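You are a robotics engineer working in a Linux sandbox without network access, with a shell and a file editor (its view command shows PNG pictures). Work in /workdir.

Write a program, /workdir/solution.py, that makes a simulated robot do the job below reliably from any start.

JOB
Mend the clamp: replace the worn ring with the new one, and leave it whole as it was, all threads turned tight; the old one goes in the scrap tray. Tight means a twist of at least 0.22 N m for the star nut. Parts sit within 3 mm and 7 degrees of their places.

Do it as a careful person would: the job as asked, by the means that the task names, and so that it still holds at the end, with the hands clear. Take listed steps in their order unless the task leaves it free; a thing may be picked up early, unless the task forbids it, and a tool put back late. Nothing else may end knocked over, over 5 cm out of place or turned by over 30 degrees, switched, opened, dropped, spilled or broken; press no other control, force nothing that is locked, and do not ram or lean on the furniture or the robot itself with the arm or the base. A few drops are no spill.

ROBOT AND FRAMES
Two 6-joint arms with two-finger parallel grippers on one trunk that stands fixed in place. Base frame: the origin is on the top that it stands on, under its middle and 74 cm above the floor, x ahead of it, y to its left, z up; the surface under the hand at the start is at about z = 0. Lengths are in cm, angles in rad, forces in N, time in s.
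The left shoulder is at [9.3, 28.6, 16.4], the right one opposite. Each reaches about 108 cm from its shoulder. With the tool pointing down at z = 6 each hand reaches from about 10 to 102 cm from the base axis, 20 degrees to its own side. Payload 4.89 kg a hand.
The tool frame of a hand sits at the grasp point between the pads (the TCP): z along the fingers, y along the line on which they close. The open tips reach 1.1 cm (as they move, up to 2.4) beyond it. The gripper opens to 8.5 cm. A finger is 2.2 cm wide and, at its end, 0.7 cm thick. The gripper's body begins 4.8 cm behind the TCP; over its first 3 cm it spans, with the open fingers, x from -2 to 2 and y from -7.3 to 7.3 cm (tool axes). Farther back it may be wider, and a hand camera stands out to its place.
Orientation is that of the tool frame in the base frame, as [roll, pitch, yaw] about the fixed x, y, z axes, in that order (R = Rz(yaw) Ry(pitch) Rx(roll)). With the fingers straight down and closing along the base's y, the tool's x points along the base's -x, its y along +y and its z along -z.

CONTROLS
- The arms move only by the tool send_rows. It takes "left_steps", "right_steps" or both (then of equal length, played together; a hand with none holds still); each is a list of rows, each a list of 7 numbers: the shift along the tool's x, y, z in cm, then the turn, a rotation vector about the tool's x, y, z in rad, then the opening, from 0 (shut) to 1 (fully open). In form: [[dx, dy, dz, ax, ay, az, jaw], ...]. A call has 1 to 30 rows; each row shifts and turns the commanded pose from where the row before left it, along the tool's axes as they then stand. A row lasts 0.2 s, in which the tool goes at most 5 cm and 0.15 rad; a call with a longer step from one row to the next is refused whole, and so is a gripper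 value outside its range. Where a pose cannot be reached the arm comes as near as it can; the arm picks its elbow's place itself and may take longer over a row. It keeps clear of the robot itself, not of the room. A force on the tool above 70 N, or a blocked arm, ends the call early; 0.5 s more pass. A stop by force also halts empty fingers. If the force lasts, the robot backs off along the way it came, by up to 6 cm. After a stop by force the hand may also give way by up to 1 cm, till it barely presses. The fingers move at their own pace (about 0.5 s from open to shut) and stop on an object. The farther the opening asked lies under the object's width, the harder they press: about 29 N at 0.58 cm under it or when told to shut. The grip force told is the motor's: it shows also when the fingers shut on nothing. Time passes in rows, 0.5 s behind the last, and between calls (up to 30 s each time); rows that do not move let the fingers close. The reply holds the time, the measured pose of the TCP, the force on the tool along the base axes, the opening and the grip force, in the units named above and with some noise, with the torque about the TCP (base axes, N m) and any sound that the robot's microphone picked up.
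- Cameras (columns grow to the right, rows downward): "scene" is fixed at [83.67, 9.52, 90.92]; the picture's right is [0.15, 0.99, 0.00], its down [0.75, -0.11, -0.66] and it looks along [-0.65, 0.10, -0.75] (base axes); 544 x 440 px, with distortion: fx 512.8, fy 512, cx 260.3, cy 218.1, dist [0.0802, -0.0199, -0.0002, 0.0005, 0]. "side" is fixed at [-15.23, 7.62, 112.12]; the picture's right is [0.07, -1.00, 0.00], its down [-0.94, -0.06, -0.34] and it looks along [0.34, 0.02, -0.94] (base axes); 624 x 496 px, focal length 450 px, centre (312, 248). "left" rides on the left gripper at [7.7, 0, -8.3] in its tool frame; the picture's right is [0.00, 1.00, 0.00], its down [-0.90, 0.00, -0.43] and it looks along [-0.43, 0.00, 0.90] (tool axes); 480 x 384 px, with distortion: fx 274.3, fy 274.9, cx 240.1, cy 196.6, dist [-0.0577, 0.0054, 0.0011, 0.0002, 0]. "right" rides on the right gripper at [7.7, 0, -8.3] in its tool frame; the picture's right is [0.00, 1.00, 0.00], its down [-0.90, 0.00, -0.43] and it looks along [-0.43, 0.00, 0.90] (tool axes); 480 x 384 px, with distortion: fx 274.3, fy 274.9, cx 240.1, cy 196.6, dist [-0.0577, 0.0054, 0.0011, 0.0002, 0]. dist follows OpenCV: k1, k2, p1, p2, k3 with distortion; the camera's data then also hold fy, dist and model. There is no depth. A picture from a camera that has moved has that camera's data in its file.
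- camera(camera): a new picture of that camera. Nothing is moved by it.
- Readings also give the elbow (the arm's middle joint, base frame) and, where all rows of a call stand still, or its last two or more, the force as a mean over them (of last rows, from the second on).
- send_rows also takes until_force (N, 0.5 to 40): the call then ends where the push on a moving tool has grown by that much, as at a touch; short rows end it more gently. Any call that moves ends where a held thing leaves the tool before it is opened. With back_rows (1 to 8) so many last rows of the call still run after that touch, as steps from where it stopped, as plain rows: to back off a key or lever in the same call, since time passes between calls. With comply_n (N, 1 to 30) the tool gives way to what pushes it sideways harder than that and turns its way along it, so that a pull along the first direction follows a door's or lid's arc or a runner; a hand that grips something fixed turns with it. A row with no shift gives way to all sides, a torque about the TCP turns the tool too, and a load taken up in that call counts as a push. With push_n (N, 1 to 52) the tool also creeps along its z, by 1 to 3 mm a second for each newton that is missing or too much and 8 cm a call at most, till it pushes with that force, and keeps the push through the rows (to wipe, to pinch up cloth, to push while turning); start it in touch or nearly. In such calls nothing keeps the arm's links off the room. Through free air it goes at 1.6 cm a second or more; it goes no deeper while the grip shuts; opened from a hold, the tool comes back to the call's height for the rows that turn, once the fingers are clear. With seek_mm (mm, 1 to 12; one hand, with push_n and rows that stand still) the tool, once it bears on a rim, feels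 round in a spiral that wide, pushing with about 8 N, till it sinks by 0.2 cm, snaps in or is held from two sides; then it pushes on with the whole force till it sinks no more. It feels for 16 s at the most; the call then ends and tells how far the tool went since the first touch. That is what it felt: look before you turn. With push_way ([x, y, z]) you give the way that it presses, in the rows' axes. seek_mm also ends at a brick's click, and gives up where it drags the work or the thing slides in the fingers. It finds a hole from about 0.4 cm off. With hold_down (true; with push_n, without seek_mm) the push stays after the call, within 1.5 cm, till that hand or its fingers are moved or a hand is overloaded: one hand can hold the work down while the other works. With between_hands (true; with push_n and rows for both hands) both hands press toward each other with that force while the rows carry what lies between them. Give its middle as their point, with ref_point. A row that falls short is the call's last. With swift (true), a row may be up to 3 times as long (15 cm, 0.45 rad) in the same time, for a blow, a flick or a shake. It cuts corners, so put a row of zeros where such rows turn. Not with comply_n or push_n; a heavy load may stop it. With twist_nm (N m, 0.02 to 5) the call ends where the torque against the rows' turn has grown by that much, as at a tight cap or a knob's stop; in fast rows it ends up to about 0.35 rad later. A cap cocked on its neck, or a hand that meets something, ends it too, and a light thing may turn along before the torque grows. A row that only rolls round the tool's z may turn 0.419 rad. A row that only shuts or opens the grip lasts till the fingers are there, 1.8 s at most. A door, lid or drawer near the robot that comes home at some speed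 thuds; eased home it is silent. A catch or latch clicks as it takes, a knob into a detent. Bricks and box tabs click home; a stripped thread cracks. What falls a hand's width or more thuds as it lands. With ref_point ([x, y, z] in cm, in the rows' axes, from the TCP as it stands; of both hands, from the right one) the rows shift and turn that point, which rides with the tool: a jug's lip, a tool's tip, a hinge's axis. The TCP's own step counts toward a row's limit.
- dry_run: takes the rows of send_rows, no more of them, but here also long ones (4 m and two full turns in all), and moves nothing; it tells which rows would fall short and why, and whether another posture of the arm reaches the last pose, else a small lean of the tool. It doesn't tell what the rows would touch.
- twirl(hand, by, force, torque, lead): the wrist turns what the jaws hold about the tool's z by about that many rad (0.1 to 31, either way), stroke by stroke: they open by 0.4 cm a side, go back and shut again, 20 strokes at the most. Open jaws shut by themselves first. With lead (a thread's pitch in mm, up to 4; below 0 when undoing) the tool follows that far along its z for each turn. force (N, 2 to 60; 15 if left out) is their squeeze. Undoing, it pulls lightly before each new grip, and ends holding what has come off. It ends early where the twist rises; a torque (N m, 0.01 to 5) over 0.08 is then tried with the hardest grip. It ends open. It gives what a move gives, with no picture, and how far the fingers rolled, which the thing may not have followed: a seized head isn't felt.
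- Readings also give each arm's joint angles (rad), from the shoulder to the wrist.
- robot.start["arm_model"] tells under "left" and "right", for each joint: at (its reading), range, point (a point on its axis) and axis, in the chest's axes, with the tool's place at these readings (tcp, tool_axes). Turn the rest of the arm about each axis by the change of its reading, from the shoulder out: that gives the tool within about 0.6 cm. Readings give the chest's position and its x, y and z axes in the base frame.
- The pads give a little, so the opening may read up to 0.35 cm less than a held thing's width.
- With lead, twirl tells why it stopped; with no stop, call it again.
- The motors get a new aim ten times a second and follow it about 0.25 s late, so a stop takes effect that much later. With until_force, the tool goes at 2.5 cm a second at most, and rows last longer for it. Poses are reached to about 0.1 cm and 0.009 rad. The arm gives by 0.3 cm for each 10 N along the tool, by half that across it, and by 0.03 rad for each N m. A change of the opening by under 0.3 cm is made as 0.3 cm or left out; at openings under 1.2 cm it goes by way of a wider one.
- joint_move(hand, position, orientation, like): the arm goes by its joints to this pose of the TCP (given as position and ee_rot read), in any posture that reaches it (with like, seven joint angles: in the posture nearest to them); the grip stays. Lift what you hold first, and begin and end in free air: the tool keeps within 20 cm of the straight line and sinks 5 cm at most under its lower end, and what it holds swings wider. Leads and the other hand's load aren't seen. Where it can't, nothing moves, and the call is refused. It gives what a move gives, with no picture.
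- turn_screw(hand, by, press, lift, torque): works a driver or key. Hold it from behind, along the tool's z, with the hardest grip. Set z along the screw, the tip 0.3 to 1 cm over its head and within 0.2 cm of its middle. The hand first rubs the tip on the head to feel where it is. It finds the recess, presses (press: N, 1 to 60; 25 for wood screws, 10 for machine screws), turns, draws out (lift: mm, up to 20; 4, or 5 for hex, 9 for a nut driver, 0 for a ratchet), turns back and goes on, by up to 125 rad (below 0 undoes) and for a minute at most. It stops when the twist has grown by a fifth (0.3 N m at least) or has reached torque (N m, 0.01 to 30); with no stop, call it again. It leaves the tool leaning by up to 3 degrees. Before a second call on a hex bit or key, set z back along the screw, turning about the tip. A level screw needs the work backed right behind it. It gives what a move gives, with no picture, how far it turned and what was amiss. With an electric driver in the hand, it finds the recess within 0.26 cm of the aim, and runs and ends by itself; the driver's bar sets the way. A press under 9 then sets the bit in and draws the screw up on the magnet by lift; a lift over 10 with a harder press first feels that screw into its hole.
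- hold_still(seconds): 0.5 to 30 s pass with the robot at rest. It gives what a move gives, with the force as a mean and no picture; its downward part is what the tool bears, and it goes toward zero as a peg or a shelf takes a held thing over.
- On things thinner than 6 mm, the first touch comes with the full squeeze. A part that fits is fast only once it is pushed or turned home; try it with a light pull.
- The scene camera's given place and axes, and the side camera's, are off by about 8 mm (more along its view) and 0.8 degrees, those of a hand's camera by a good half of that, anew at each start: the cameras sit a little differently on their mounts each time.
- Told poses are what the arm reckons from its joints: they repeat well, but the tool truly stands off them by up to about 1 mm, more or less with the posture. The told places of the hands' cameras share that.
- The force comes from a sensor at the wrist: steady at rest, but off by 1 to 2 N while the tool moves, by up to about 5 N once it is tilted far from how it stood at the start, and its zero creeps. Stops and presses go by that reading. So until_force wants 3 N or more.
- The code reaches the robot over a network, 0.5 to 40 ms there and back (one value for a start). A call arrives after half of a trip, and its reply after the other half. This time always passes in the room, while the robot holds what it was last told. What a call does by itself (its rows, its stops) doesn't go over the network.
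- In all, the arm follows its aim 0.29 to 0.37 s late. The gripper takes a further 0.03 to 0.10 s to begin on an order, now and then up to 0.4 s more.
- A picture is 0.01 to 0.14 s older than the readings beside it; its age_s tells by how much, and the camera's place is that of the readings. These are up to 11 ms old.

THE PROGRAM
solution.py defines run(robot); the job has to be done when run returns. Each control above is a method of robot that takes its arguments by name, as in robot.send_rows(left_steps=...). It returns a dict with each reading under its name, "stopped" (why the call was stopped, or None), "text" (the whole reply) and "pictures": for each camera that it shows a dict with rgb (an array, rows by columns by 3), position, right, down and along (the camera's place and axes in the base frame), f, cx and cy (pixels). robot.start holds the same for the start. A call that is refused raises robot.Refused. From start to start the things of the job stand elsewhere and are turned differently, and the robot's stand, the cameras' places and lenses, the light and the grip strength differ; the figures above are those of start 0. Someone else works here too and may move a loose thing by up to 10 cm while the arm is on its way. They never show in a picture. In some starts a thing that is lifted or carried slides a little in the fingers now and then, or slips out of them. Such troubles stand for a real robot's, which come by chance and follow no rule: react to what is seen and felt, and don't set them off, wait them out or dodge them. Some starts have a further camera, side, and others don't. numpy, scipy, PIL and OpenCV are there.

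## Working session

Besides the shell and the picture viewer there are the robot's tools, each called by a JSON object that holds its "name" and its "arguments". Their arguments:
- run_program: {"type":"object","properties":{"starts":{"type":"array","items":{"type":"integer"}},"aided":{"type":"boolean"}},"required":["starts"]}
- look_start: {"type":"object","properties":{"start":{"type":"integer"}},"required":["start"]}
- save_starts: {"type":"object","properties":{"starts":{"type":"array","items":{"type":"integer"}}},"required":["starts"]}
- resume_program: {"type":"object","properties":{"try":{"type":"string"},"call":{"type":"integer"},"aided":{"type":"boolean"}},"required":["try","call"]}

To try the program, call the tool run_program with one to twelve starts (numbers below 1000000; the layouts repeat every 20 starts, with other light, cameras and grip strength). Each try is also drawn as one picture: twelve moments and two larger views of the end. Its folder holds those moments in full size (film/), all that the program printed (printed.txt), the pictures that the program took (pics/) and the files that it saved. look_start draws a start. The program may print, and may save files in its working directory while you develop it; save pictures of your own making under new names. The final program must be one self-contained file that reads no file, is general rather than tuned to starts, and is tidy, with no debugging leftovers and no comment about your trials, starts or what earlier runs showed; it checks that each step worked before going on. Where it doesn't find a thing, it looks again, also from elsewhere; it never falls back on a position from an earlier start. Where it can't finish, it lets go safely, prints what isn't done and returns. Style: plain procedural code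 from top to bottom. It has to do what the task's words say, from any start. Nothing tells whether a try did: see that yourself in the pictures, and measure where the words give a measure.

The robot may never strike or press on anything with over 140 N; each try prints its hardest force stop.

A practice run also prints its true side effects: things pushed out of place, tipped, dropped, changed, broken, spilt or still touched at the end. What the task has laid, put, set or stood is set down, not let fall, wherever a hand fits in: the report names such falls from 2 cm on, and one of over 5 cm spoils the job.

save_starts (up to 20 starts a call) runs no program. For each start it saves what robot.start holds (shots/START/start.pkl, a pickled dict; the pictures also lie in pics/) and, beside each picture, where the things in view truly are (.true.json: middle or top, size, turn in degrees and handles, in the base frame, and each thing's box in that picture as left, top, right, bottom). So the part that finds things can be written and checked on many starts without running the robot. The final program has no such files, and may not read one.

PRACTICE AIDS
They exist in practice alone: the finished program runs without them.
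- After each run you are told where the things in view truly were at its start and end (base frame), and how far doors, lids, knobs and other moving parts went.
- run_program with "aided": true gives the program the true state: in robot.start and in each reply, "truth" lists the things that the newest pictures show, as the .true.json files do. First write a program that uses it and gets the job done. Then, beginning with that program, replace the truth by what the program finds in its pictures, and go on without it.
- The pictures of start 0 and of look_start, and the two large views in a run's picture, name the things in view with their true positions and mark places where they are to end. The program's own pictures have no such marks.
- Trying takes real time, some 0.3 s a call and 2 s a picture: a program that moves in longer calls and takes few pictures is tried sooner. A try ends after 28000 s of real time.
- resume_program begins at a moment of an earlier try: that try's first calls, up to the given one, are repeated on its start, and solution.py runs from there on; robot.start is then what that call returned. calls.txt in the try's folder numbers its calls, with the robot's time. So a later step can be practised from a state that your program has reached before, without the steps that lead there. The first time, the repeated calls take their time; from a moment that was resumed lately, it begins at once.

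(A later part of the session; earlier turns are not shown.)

View /workdir/v/a.png

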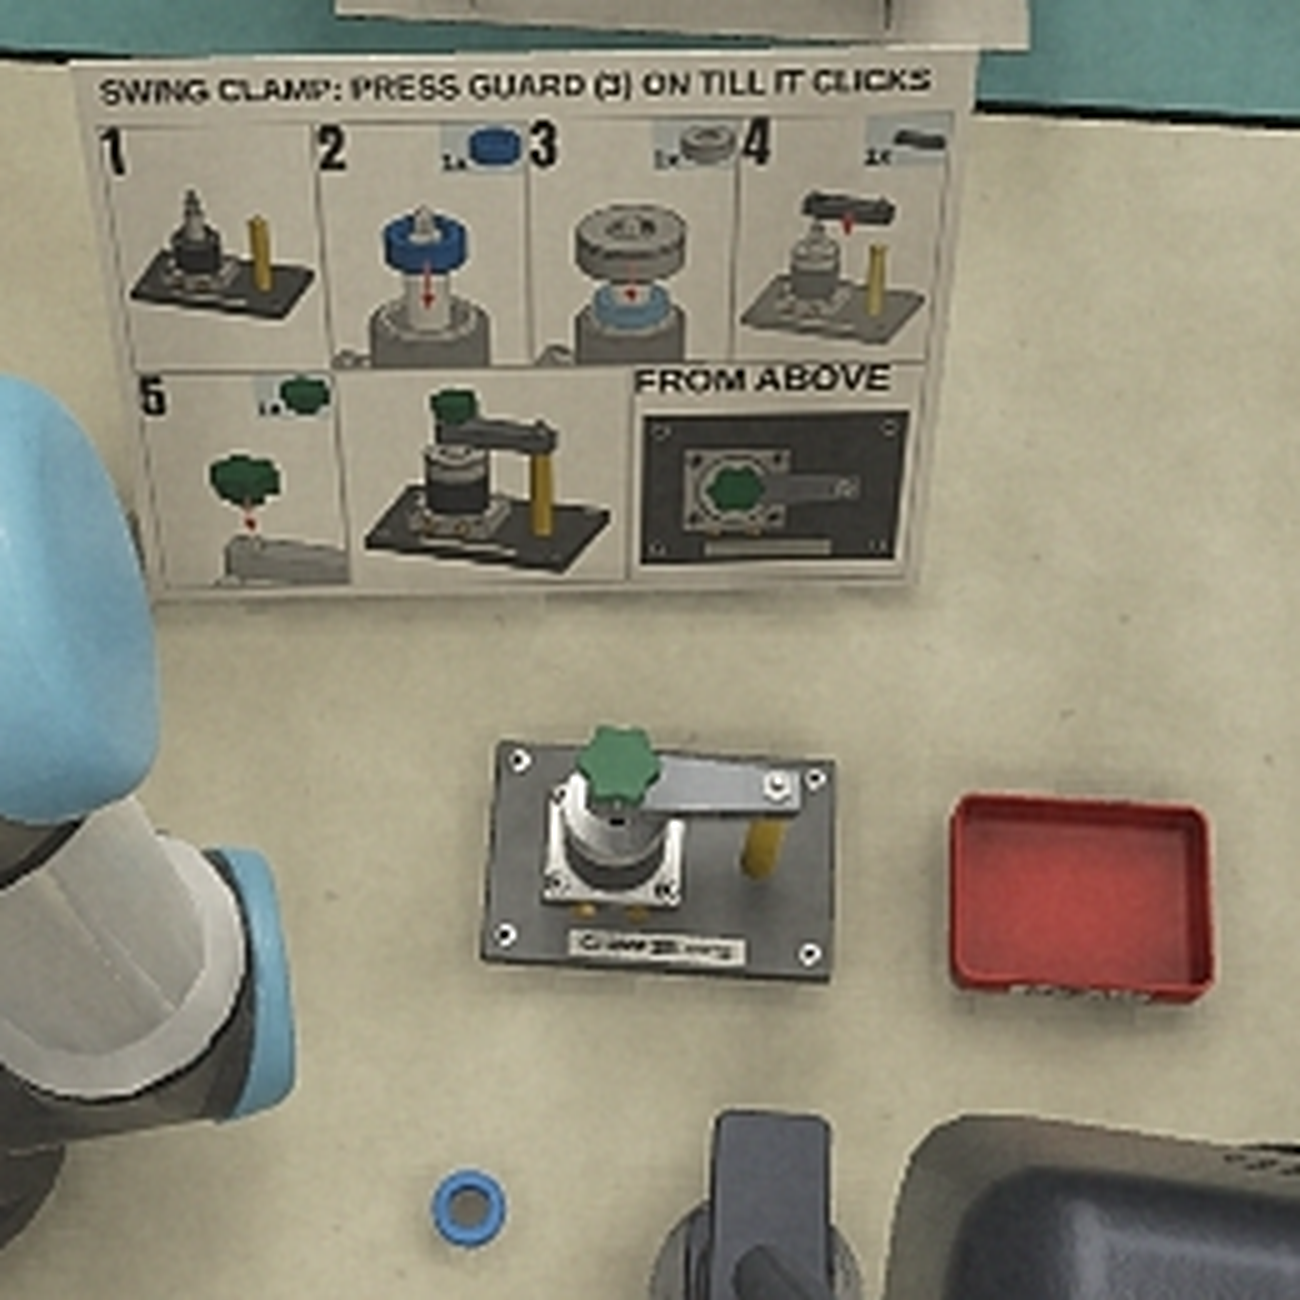

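View /workdir/v/m_scene0.png

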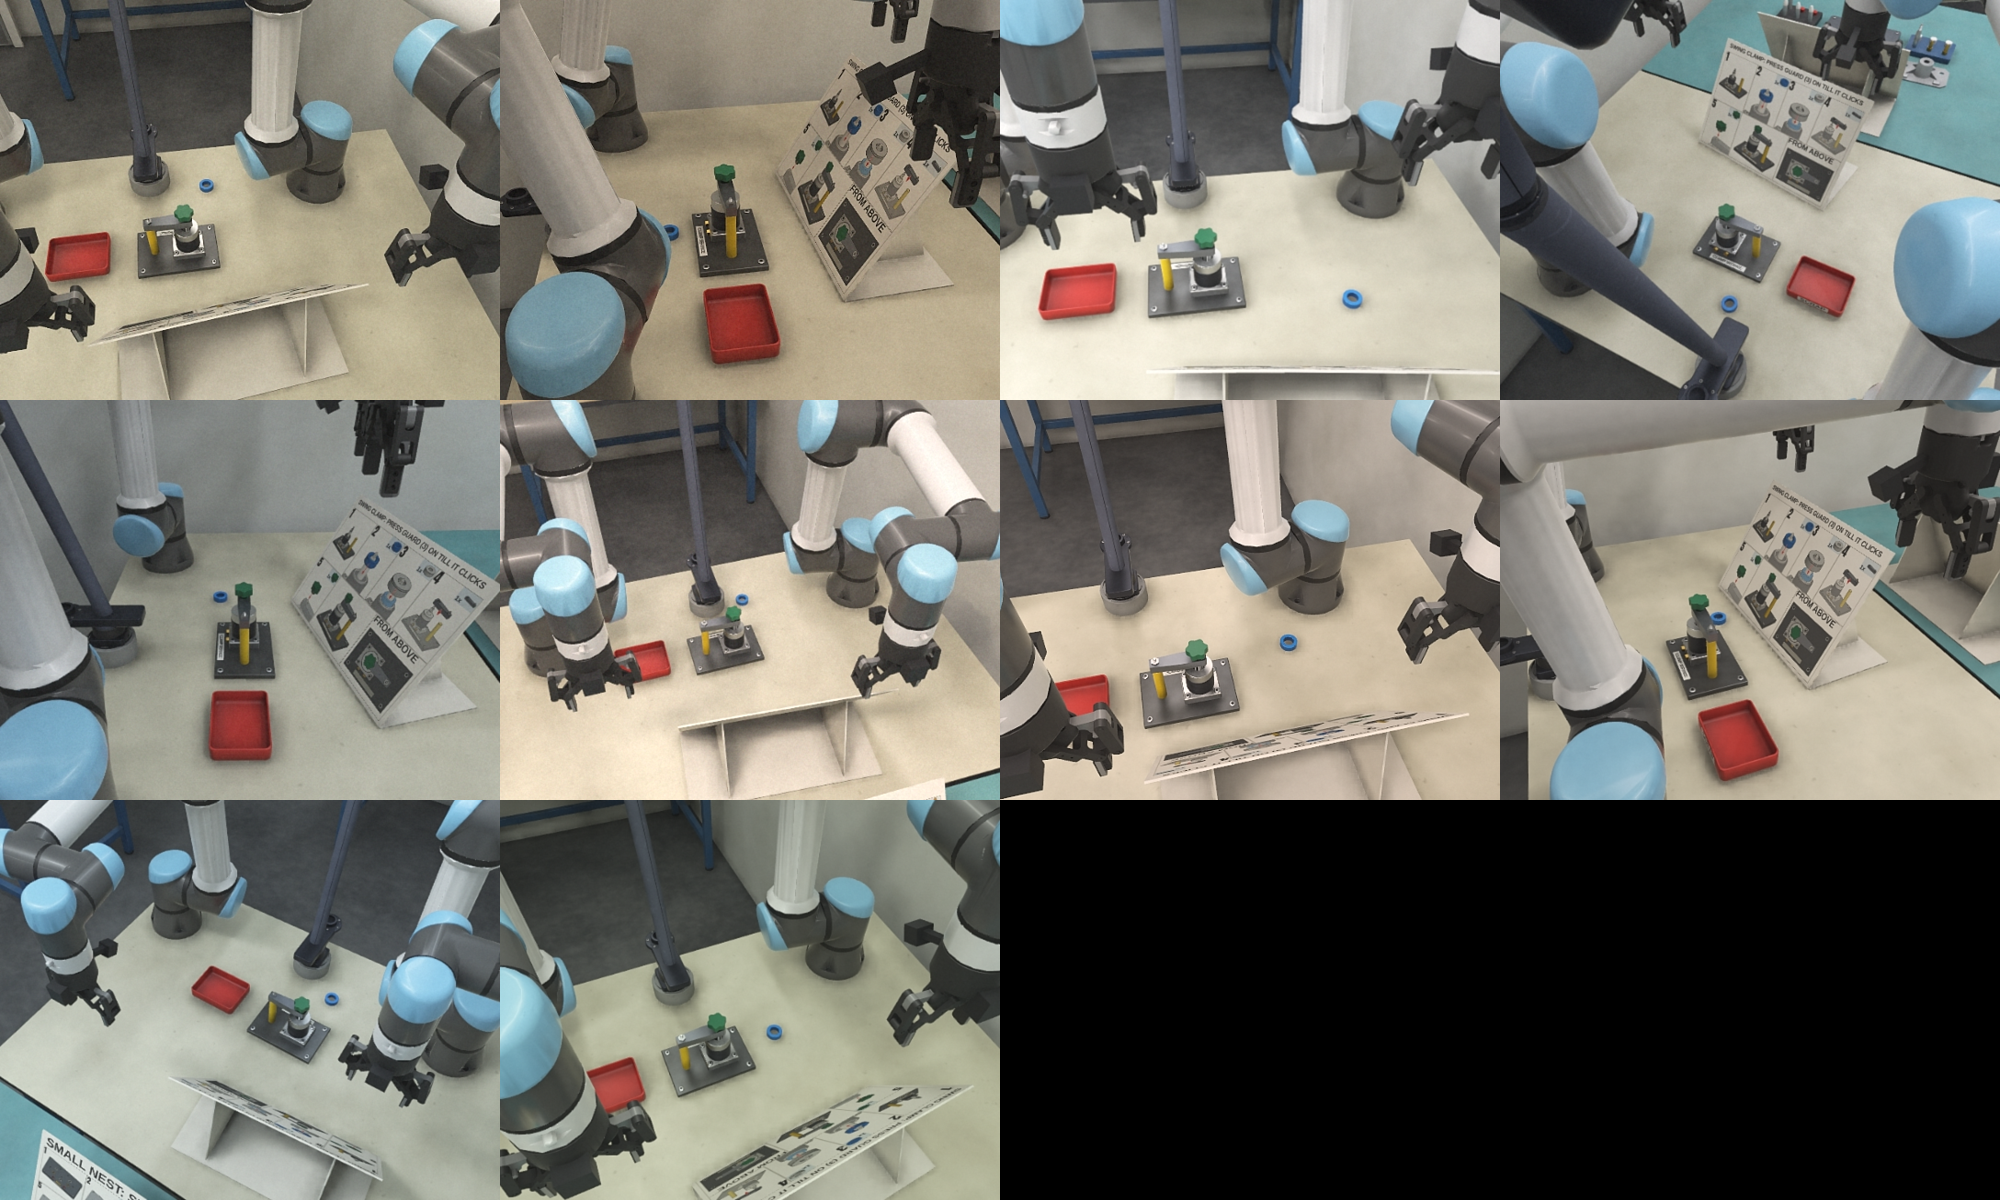

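View /workdir/v/m_side0.png

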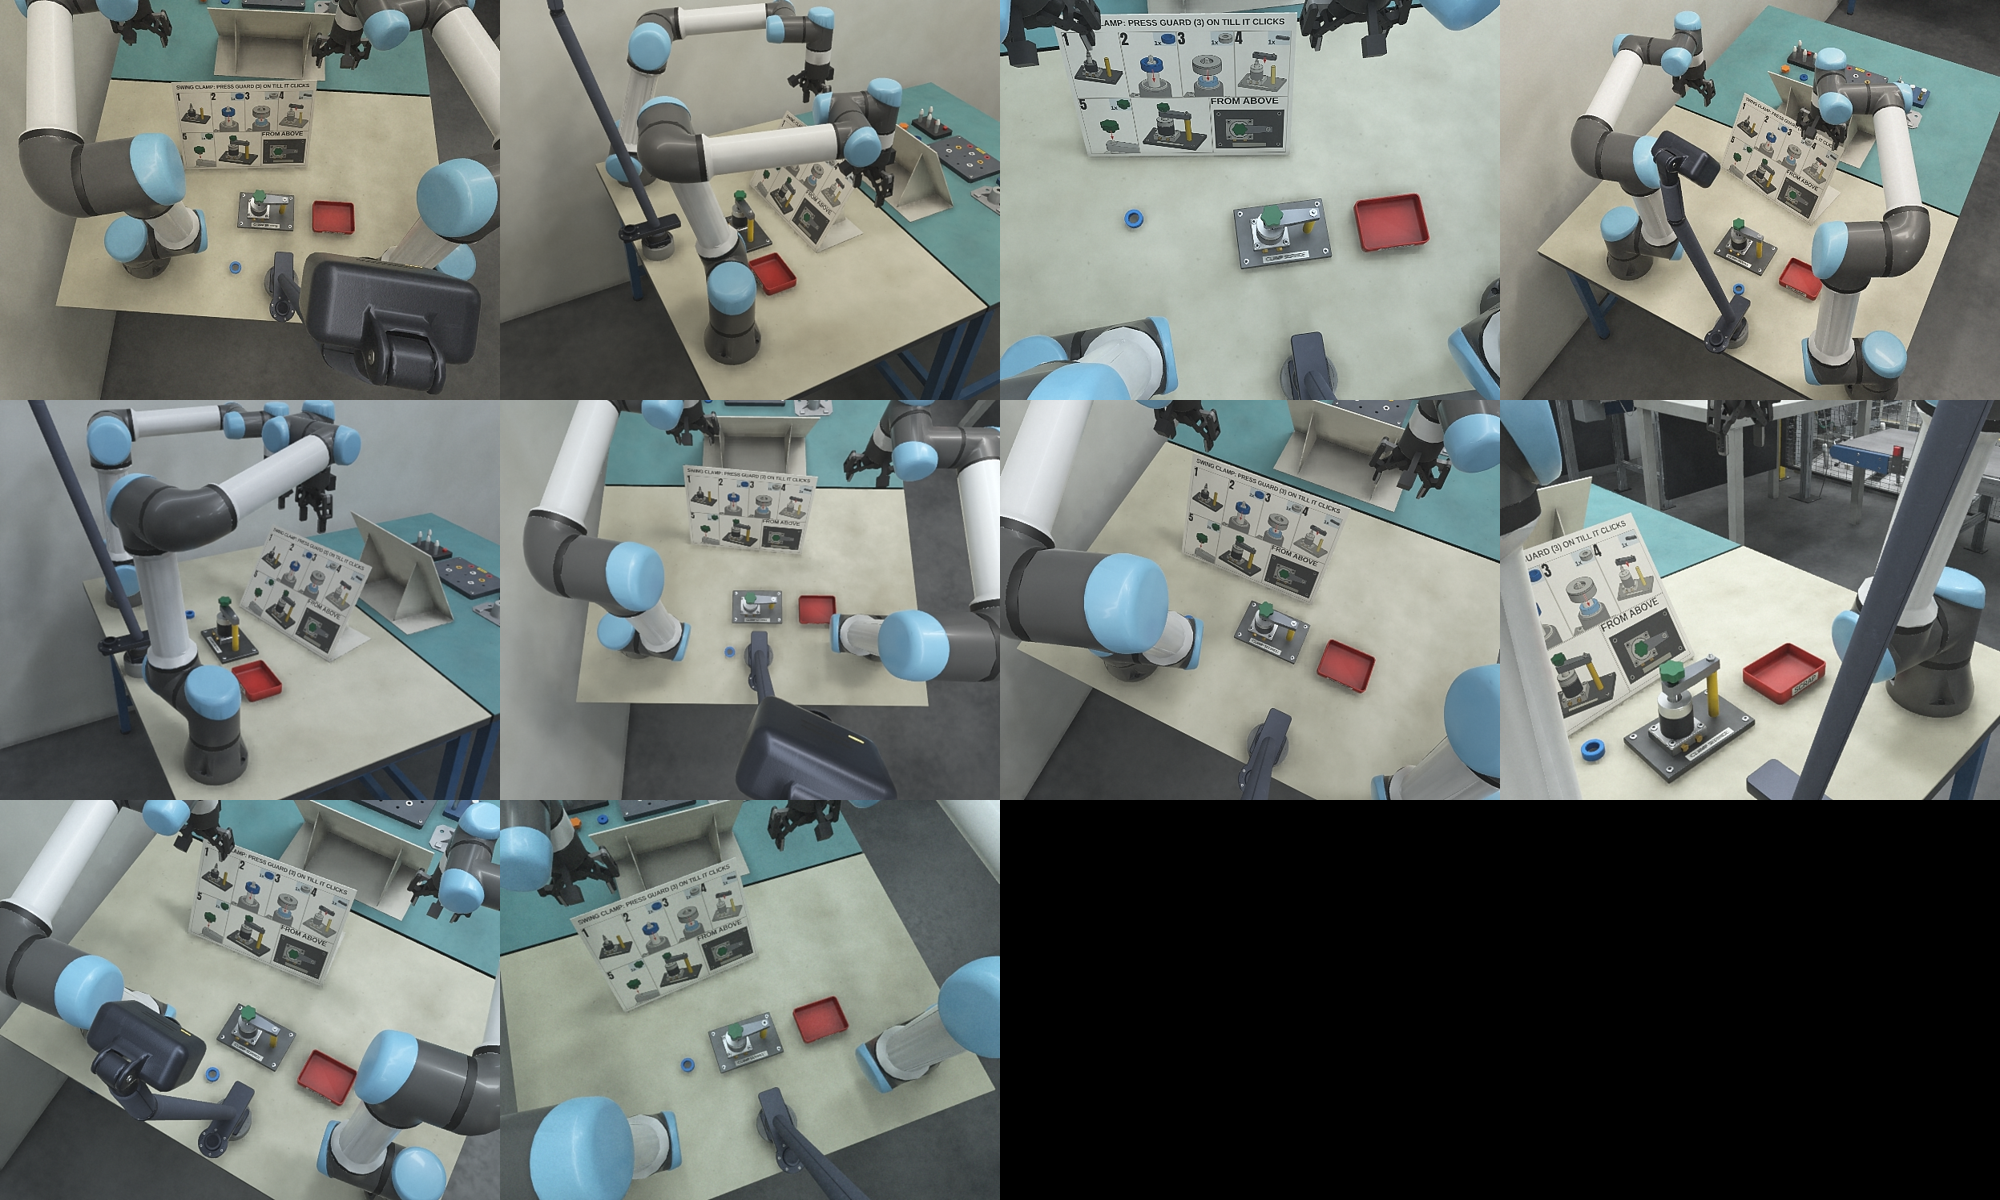

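View /workdir/v/m_scene1.png

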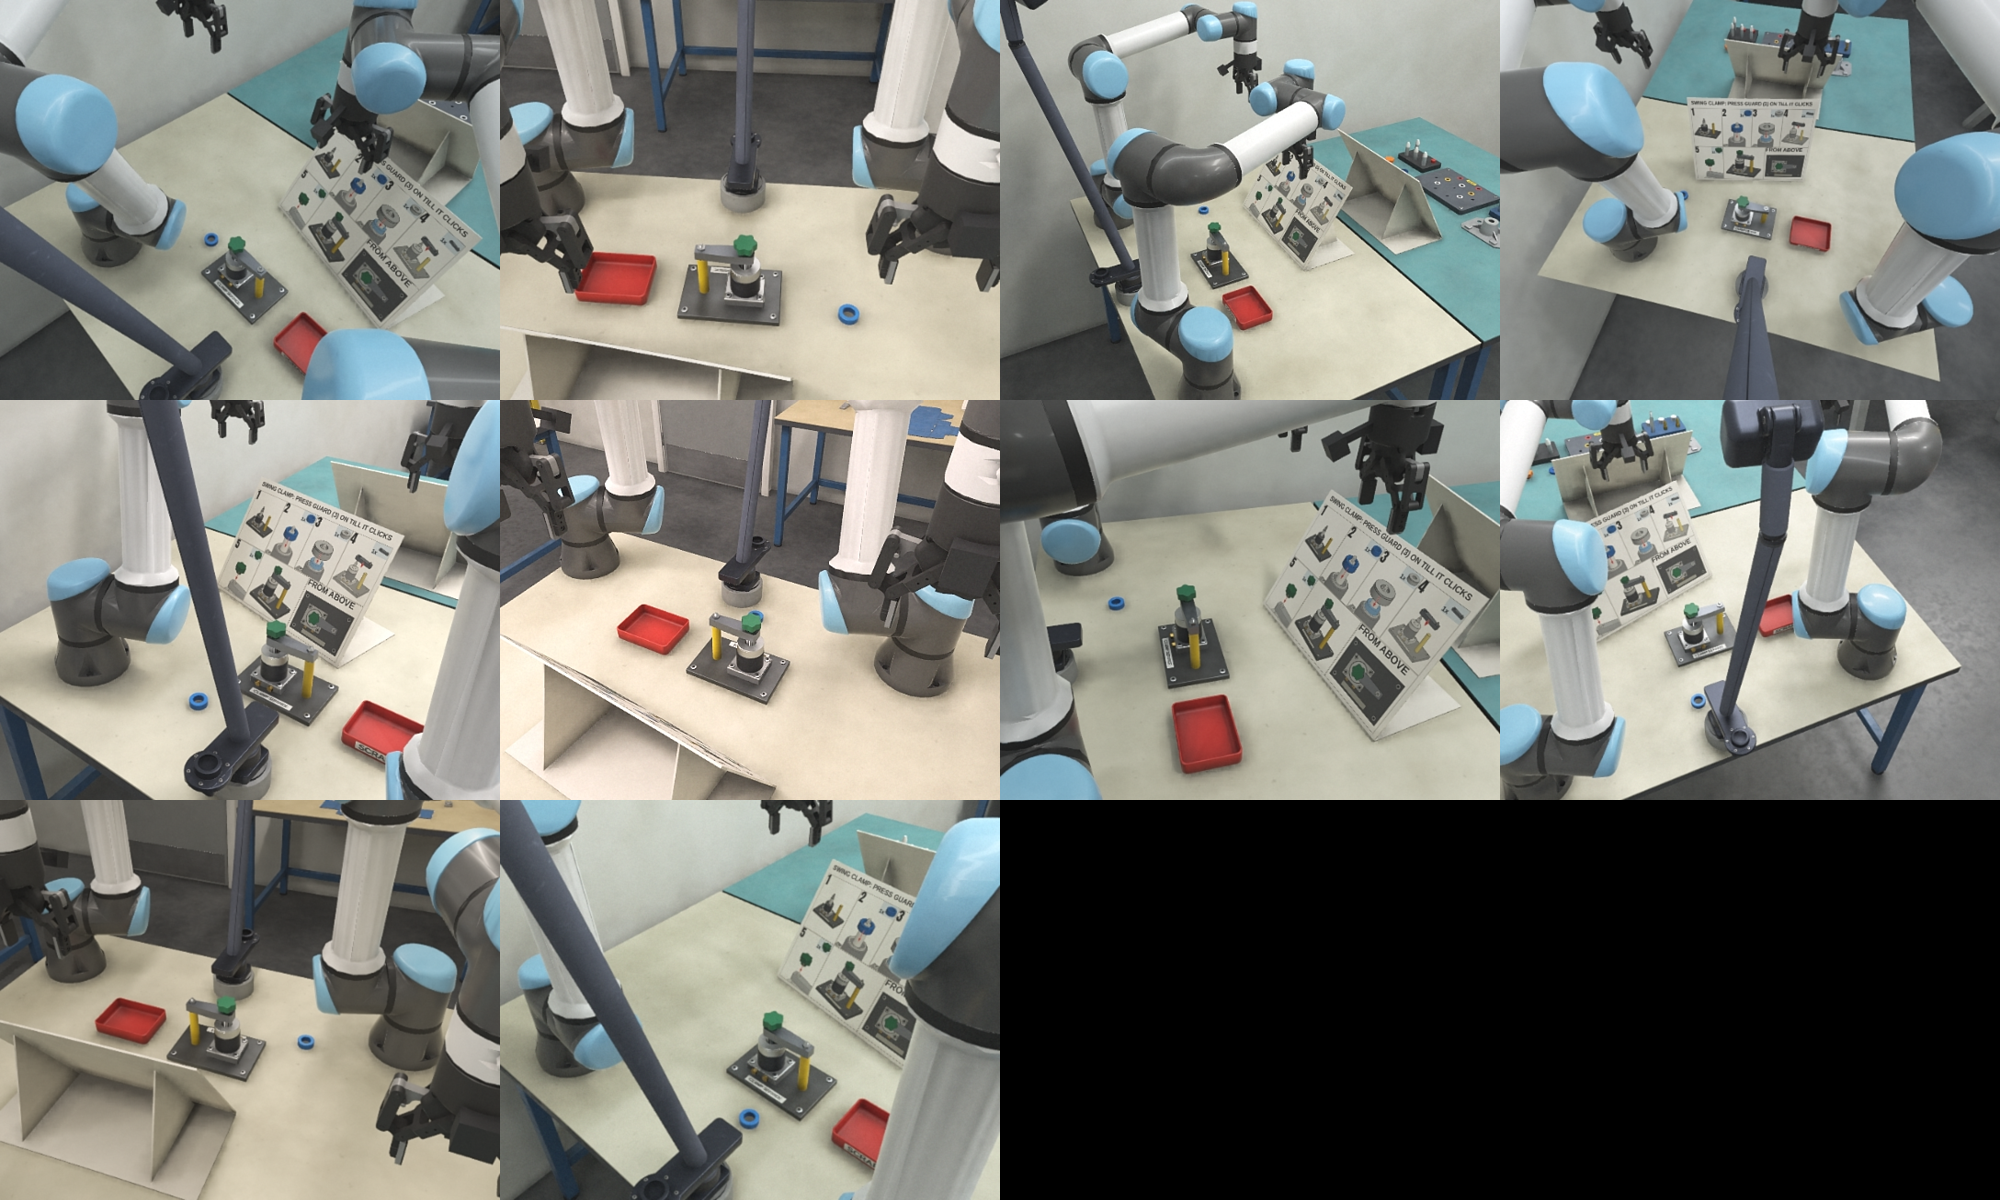

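```bash
cd /workdir; python3 -c "
from PIL import Image
im=Image.open('shots/7/pics/000_side.png').crop((90,230,420,496)).resize((1320,1064),Image.LANCZOS).save('v/a.png')
"
```

```text
(no output)
```

View /workdir/v/a.png

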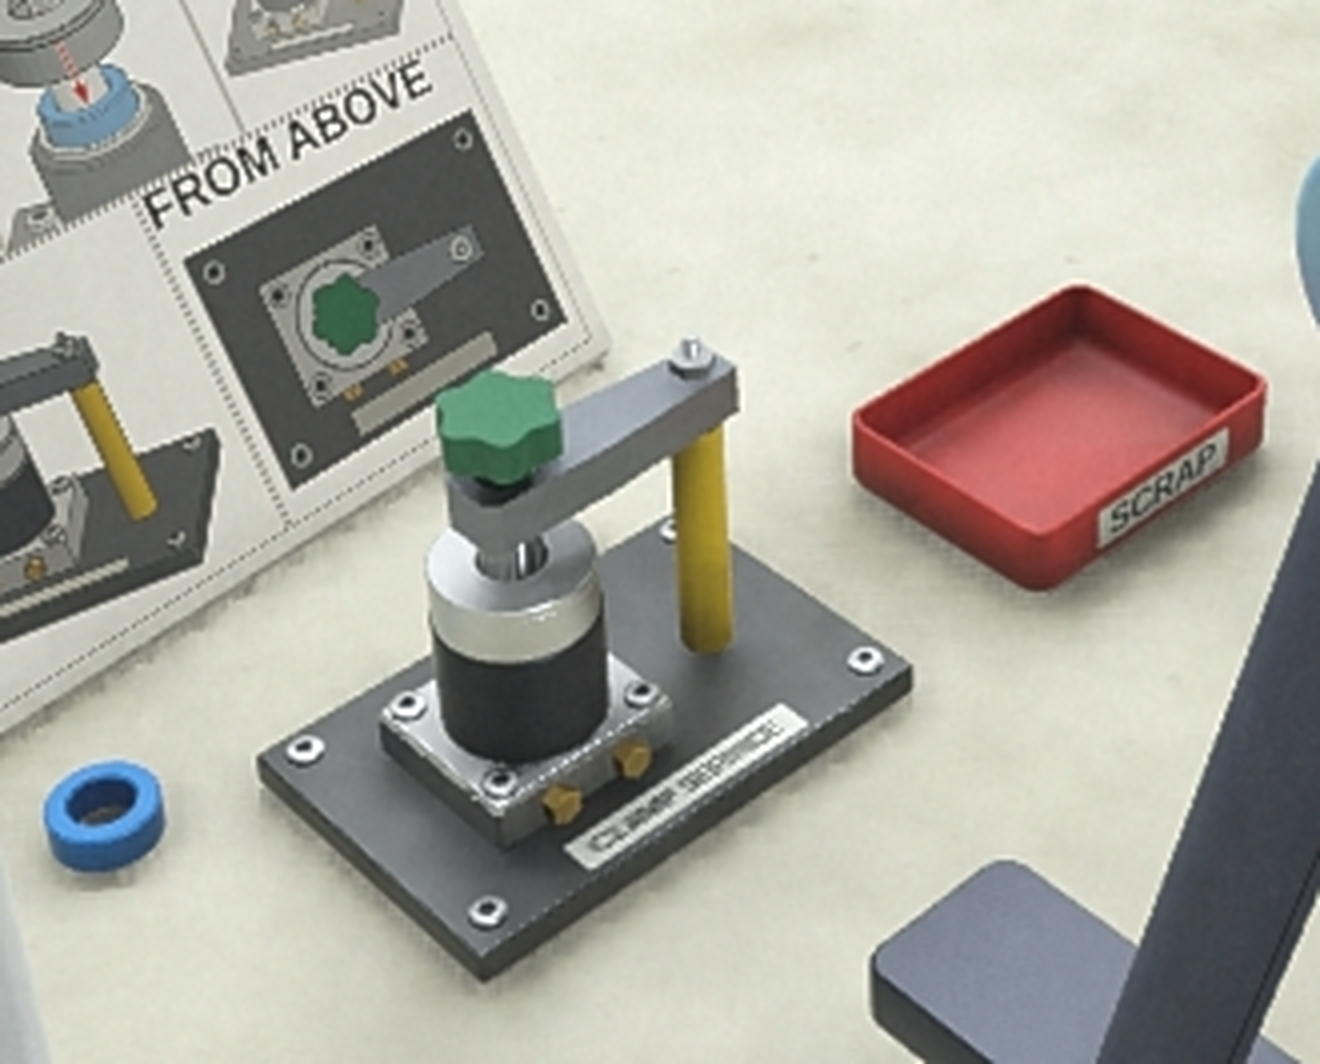

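```bash
cd /workdir; cat > lib0.py <<'E'
import math, time, pickle
import numpy as np, cv2
from scipy.spatial.transform import Rotation as Rot
np.set_printoptions(precision=3, suppress=True, linewidth=160)
class S: pass
G=S()
def init(robot):
    G.r=robot; G.last=robot.start; G.jaw={h:min(1,robot.start[h+'_width']/8.5) for h in ('left','right')}; G.n=0
def pose(h):
    return np.array(G.last[h+'_position'],float), Rot.from_euler('xyz',G.last[h+'_ee_rot']).as_matrix()
def down(yaw,tilt=0.0):
    # yaw 0: tool x along base -x
    return Rot.from_euler('z',yaw).as_matrix()@np.diag([-1.,1,-1])@Rot.from_euler('y',tilt).as_matrix()
def rows_to(p0,R0,p1,R1,jaw,step=4.0,ang=0.14):
    rv=Rot.from_matrix(R0.T@R1).as_rotvec(); d=np.array(p1,float)-p0
    n=max(1,int(math.ceil(max(np.linalg.norm(d)/step,np.linalg.norm(rv)/ang))))
    rows=[];R=R0
    for i in range(n):
        rows.append([float(v) for v in (*(R.T@d/n),*(rv/n),jaw)])
        R=R@Rot.from_rotvec(rv/n).as_matrix()
    return rows
def show(tag,h):
    r=G.last
    print(tag,'t',r['clock'],'p',r[h+'_position'],'r',r[h+'_ee_rot'],'F',r[h+'_force'],'T',r[h+'_torque'],'w',r[h+'_width'],'g',r[h+'_grip_force'],'stop',r['stopped'],list(r.get('pictures',{})), {k:v for k,v in r.items() if not k.startswith(('left','right','chest')) and k not in('clock','text','pictures','stopped','truth','arm_model')})
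def send(h,rows,**kw):
    for i in range(0,len(rows),30):
        G.last=G.r.send_rows(**{h+'_steps':rows[i:i+30]},**kw)
        if G.last['stopped']: break
    return G.last
def move(h,p,R=None,jaw=None,step=4.0,ang=0.14,tag='move',**kw):
    p0,R0=pose(h)
    if R is None:R=R0
    if jaw is not None: G.jaw[h]=jaw
    send(h,rows_to(p0,R0,p,R,G.jaw[h],step,ang),**kw); show(tag+str(np.round(p,2)),h)
    return G.last
def grip(h,jaw,**kw):
    G.jaw[h]=jaw; send(h,[[0,0,0,0,0,0,jaw]],**kw); show('grip',h)
def snap(cam,name):
    r=G.r.camera(camera=cam); pic=r['pictures'][cam]
    d=dict(pic=pic,truth=r.get('truth'),read={k:v for k,v in G.last.items() if k not in('pictures','arm_model')})
    pickle.dump(d,open(f'{name}.pkl','wb')); cv2.imwrite(f'{name}.png',pic['rgb'][:,:,::-1])
    return r
def truth(name,r=None):
    for t in (r or G.last).get('truth',[]):
        if t['name']==name: return t
E
cat > exp.py <<'E'
def run(robot):
    init(robot); h='left'
    print(robot.start['truth'])
    c=np.array([22.5,8.0,0])
    move(h,[30,20,36],down(0)); print(G.last['text']); print(G.last.keys())
    move(h,c+[0,0,24],down(0)); r=snap(h,'a0'); print(r['text'], r.keys())
    move(h,c+[0,0,18],down(0)); snap(h,'a1')
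    move(h,c+[0,0,18],down(-math.pi/2)); snap(h,'a2')
    move(h,c+[0,0,18],down(0))
    move(h,c+[0,0,18],down(math.pi/2)); snap(h,'a3')
    move(h,c+[0,0,18],down(0))
    move(h,c+[0,0,14.0],down(0),jaw=0.7,step=1); snap(h,'a4')
    grip(h,3.0/8.5); snap(h,'a5')
    G.last=robot.twirl(hand=h,by=-6.0,force=30,lead=-1.5); print(G.last['text']); snap(h,'a6'); print(truth('star nut'))
E
cat lib0.py exp.py > solution.py
```

```text
(no output)
```

{"name": "run_program", "arguments": {"starts": [0], "aided": true}}

```text
start 0: the program ran to its end; ended at 58 s after 17 calls; force stops 0; side effects: none; picture: runs/002_start0/film.png
truly, at the start (base frame, cm): new ring middle [3.7, 14.0, 0.7], turned -11.0 degrees; clamp arm middle [22.5, 4.4, 11.9], turned -90.0 degrees; chip guard middle [22.5, 8.0, 8.0], turned -90.0 degrees; star nut middle [22.5, 8.0, 13.4], turned -90.0 degrees; swing scrap top [21.5, -16.0, 0.4], turned -90.0 degrees; leaflet middle [47.1, 13.9, 13.3], turned -85.0 degrees; leaflet middle [85.1, 7.0, 13.3], turned 90.0 degrees
truly, at the end (base frame, cm): new ring middle [3.7, 14.0, 0.7], turned -11.0 degrees; clamp arm middle [22.5, 4.4, 11.9], turned -90.0 degrees; chip guard middle [22.5, 8.0, 8.0], turned -90.0 degrees; star nut middle [22.5, 8.0, 13.5], turned -105.0 degrees; swing scrap top [21.5, -16.0, 0.4], turned -90.0 degrees; leaflet middle [47.1, 13.9, 13.3], turned -85.0 degrees; scrap tray middle [21.5, -16.0, 1.5], turned -90.0 degrees; leaflet middle [85.1, 7.0, 13.3], turned 90.0 degrees
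', 'clock', 'left_position', 'left_ee_rot', 'left_force', 'left_torque', 'left_width', 'left_grip_force', 'left_joint angles', 'left_elbow', 'right_position', 'right_ee_rot', 'right_force', 'right_torque', 'right_width', 'right_grip_force', 'right_joint angles', 'right_elbow', "left joints allow a turn about the tool's z of", 'chest position', 'chest axes', 'truth', 'pictures'])
move[22.5  8.  24. ] t 4.1 p [22.45, 7.93, 24.01] r [3.136, -0.002, -3.142] F [-0.1, 0.5, -0.4] T [-0.06, 0.01, 0.01] w 8.52 g 0.0 stop None [] {}
taken dict_keys(['stopped', 'text', 'taken', 'truth', 'pictures'])
move[22.5  8.  18. ] t 5.2 p [22.55, 7.98, 18.05] r [-3.131, 0.002, 3.141] F [-0.9, -0.1, 0.1] T [0.02, -0.12, 0.02] w 8.52 g 0.0 stop None [] {}
move[22.5  8.  18. ] t 8.2 p [22.56, 7.96, 17.99] r [-3.138, 0.0, 1.565] F [-0.4, -0.2, 0.2] T [0.03, -0.05, 0.0] w 8.52 g 0.1 stop None [] {}
move[22.5  8.  18. ] t 11.3 p [22.48, 7.97, 18.03] r [-3.141, 0.0, -3.131] F [-0.3, 0.1, -0.6] T [0.0, -0.04, 0.0] w 8.52 g 0.0 stop None [] {}
move[22.5  8.  18. ] t 14.3 p [22.48, 7.97, 17.99] r [3.14, 0.002, -1.576] F [0.7, -0.6, 0.1] T [0.09, 0.09, 0.01] w 8.52 g 0.1 stop None [] {}
move[22.5  8.  18. ] t 17.3 p [22.46, 8.0, 18.03] r [-3.141, 0.002, 3.141] F [-0.1, -0.3, -0.3] T [0.06, -0.01, 0.0] w 8.52 g 0.1 stop None [] {}
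move[22.5  8.  14. ] t 18.9 p [22.48, 8.06, 14.06] r [-3.14, 0.002, 3.139] F [-0.3, 0.9, 2.0] T [-0.07, 0.04, 0.0] w 5.92 g 0.1 stop None [] {}
grip t 20.6 p [22.54, 8.05, 14.45] r [-3.135, 0.002, 3.14] F [-3.8, 4.6, 13.6] T [-0.28, 0.03, 0.02] w 3.72 g 27.8 stop None [] {}
clock: 57.8
left_position: [22.38, 8.04, 14.56]
left_ee_rot: [-3.138, 0.002, 2.866]
left_force: [0.3, 0.0, -0.4]
left_mean force: [-0.02, -0.13, -0.41]
left_torque: [0.02, 0.04, 0.0]
left_width: 5.44
left_grip_force: 0.1
left_joint angles: [0.756, -0.215, 0.0, 2.297, 2.086, 1.569, 0.482]
left_elbow: [-1.1, 47.71, 57.89]
right_position: [55.03, -10.75, 32.68]
right_ee_rot: [3.141, 0.0, -3.141]
right_force: [-0.2, 0.1, -0.4]
right_mean force: [-0.13, -0.12, -0.05]
right_torque: [-0.01, -0.04, 0.0]
right_width: 8.52
right_grip_force: 0.1
right_joint angles: [0.335, 0.175, 0.0, 1.431, 1.606, 1.571, 0.335]
right_elbow: [12.79, -38.89, 58.3]
chest position: [0.0, -0.01, 16.4]
chest axes: [[1.0, 0.0, 0.0], [0.0, 1.0, 0.0], [0.0, 0.0, 1.0]]
fingers rolled: -6.004
strokes: 4
{'name': 'star nut', 'centre': [22.5, 8.0, 13.5], 'size': [3.7, 3.7, 2.4], 'yaw': -105.0, 'tilt': 0, 'foot_top_z': [12.3, 14.7]}
```

```bash
cd /workdir; ls . runs/002_start0 runs/002_start0/*/; cat runs/002_start0/calls.txt | cut -c1-200; head -c 3000 runs/002_start0/printed.txt
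cat > mont.py <<'E'
import sys,cv2,numpy as np
out=sys.argv[1]; cols=int(sys.argv[2]); sc=float(sys.argv[3]); fs=sys.argv[4:]
ims=[]
for f in fs:
    im=cv2.imread(f); im=cv2.resize(im,(int(480*sc),int(384*sc)),interpolation=cv2.INTER_CUBIC)
    cv2.putText(im,'/'.join(f.split('/')[-3:])[-40:],(4,14),0,0.45,(0,255,255),1); ims.append(im)
while len(ims)%cols: ims.append(np.zeros_like(ims[0]))
cv2.imwrite(out,np.vstack([np.hstack(ims[i:i+cols]) for i in range(0,len(ims),cols)]))
E
python3 mont.py v/a.png 3 1.35 runs/002_start0/a[0-6].png
```

```text
.:
exp.py
lib0.py
ls_truth.py
pics
runs
shots
solution.py
start0
v

runs/002_start0:
a0.pkl
a0.png
a1.pkl
a1.png
a2.pkl
a2.png
a3.pkl
a3.png
a4.pkl
a4.png
a5.pkl
a5.png
a6.pkl
a6.png
calls.txt
film
film.png
pics
printed.txt
solution.py

runs/002_start0/film/:
00_0s.png
01_0s.png
02_5s.png
03_5s.png
04_11s.png
05_11s.png
06_17s.png
07_17s.png
08_58s.png
09_58s.png
10_58s.png
11_58s.png

runs/002_start0/pics/:
000_left.json
000_left.png
000_right.json
000_right.png
000_scene.json
000_scene.png
000_side.json
000_side.png
003_left.json
003_left.png
006_left.json
006_left.png
008_left.json
008_left.png
012_left.json
012_left.png
016_left.json
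016_left.png
018_left.json
018_left.png
021_left.json
021_left.png
1 2.5 s send_rows
2 4.1 s send_rows
3 4.1 s camera
4 5.2 s send_rows
5 5.2 s camera
6 8.2 s send_rows
7 8.2 s camera
8 11.3 s send_rows
9 14.3 s send_rows
10 14.3 s camera
11 17.3 s send_rows
12 18.9 s send_rows
13 18.9 s camera
14 20.6 s send_rows
15 20.6 s camera
16 57.8 s twirl
17 57.9 s camera
[{'name': 'new ring', 'centre': [3.7, 14.0, 0.7], 'size': [3.6, 3.6, 1.4], 'yaw': -11.0, 'tilt': 0, 'foot_top_z': [0.0, 1.4]}, {'name': 'clamp arm', 'centre': [22.5, 4.4, 11.9], 'size': [10.1, 2.6, 3.0], 'yaw': -90.0, 'tilt': 0, 'foot_top_z': [10.4, 13.4]}, {'name': 'chip guard', 'centre': [22.5, 8.0, 8.0], 'size': [5.2, 5.2, 1.9], 'yaw': -90.0, 'tilt': 0, 'foot_top_z': [7.0, 8.9]}, {'name': 'star nut', 'centre': [22.5, 8.0, 13.4], 'size': [3.7, 3.7, 2.4], 'yaw': -90.0, 'tilt': 0, 'foot_top_z': [12.2, 14.6]}, {'name': 'swing scrap', 'top': [21.5, -16.0, 0.4], 'size': [12.4, 9.4], 'yaw': -90.0}, {'name': 'leaflet', 'centre': [47.1, 13.9, 13.3], 'size': [42.0, 19.3, 26.5], 'yaw': -85.0, 'tilt': 0, 'foot_top_z': [0.0, 26.5]}, {'name': 'leaflet', 'centre': [85.1, 7.0, 13.3], 'size': [42.0, 19.3, 26.5], 'yaw': 90.0, 'tilt': 0, 'foot_top_z': [0.0, 26.5]}]
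move[30 20 36] t 2.5 p [30.01, 19.96, 35.99] r [3.138, 0.002, -3.141] F [0.2, 0.7, -0.3] T [-0.07, 0.03, 0.01] w 8.52 g 0.1 stop None [] {}
clock: 2.5
left_position: [30.01, 19.96, 35.99]
left_ee_rot: [3.138, 0.002, -3.141]
left_force: [0.2, 0.7, -0.3]
left_torque: [-0.07, 0.03, 0.01]
left_width: 8.52
left_grip_force: 0.1
left_joint angles: [0.323, -0.464, 0.0, 1.887, 1.422, 1.574, 0.323]
left_elbow: [-12.29, 47.41, 54.39]
right_position: [55.03, -10.75, 32.67]
right_ee_rot: [3.141, 0.0, -3.141]
right_force: [-0.5, 0.1, -0.1]
right_torque: [-0.02, -0.08, 0.0]
right_width: 8.52
right_grip_force: 0.1
right_joint angles: [0.335, 0.175, 0.0, 1.431, 1.606, 1.571, 0.335]
right_elbow: [12.79, -38.89, 58.3]
left joints allow a turn about the tool's z of: [3.316, -2.618]
chest position: [0.0, -0.01, 16.4]
chest axes: [[1.0, 0.0001, 0.0], [-0.0001, 1.0, 0.0], [0.0, 0.0, 1.0]]
dict_keys(['stopped', 'text', 'clock', 'left_position', 'left_ee_rot', 'left_force', 'left_torque', 'left_width', 'left_grip_force', 'left_joint angles', 'left_elbow', 'right_position', 'right_ee_rot', 'right_force', 'right_torque', 'right_width', 'right_grip_force', 'right_joint angles', 'right_elbow', "left joints allow a turn about the tool's z of", 'chest position', 'chest axes', 'truth', 'pictures'])
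move[22.5  8.  24. ] t 4.1 p [22.45, 7.93, 24.01] r [3.136, -0.002, -3.142] F [-0.1, 0.5, -0.4] T [-0.06, 0.01, 0.01] w 8.52 g 0.0 stop None [] {}
taken dict_keys(['stopped', 'text', 'taken', 'truth', 'pictures'])
move[22.5  8.  18. ] t 5.2 p [22.55, 7.98, 18.05] r [-3.131, 0.002, 3.141] F [-0.9, -0.1, 0.1] T [0.02, -0.12, 0.02] w 8.52 g 0.0 stop None [] {}
move[22.5  8.  18. ] t 8.2 p [22.56, 7.96, 17.99] r [-3.138, 0.0, 1.565] F [-0.4, -0.2, 0.2] T [0.03, -0.05, 0.0] w 8.52 g 0.1 stop None [] {}
move[22.5  8.  18. ] t 11.3 p [22.48, 7.97, 18.03] r [-3.141, 0.0, -3.131] F [-0.3, 0.1, -0.6] T [0.0, -0.04, 0.0] w 8.52 g 0.0 stop None [] {}
move[22.5  8.  18. ] t 14.3 p [22.48, 7.97, 17.99] r [3.14, 0.002, -1.576] F [0.7, -0.6, 0.1] T [0.09, 0.09, 0.01] w 8.52 g 0.1 stop None [] {}
move[22.5  8.  18. ] t 17.3 p [22.46, 8.0, 18.03] r [-3.141
```

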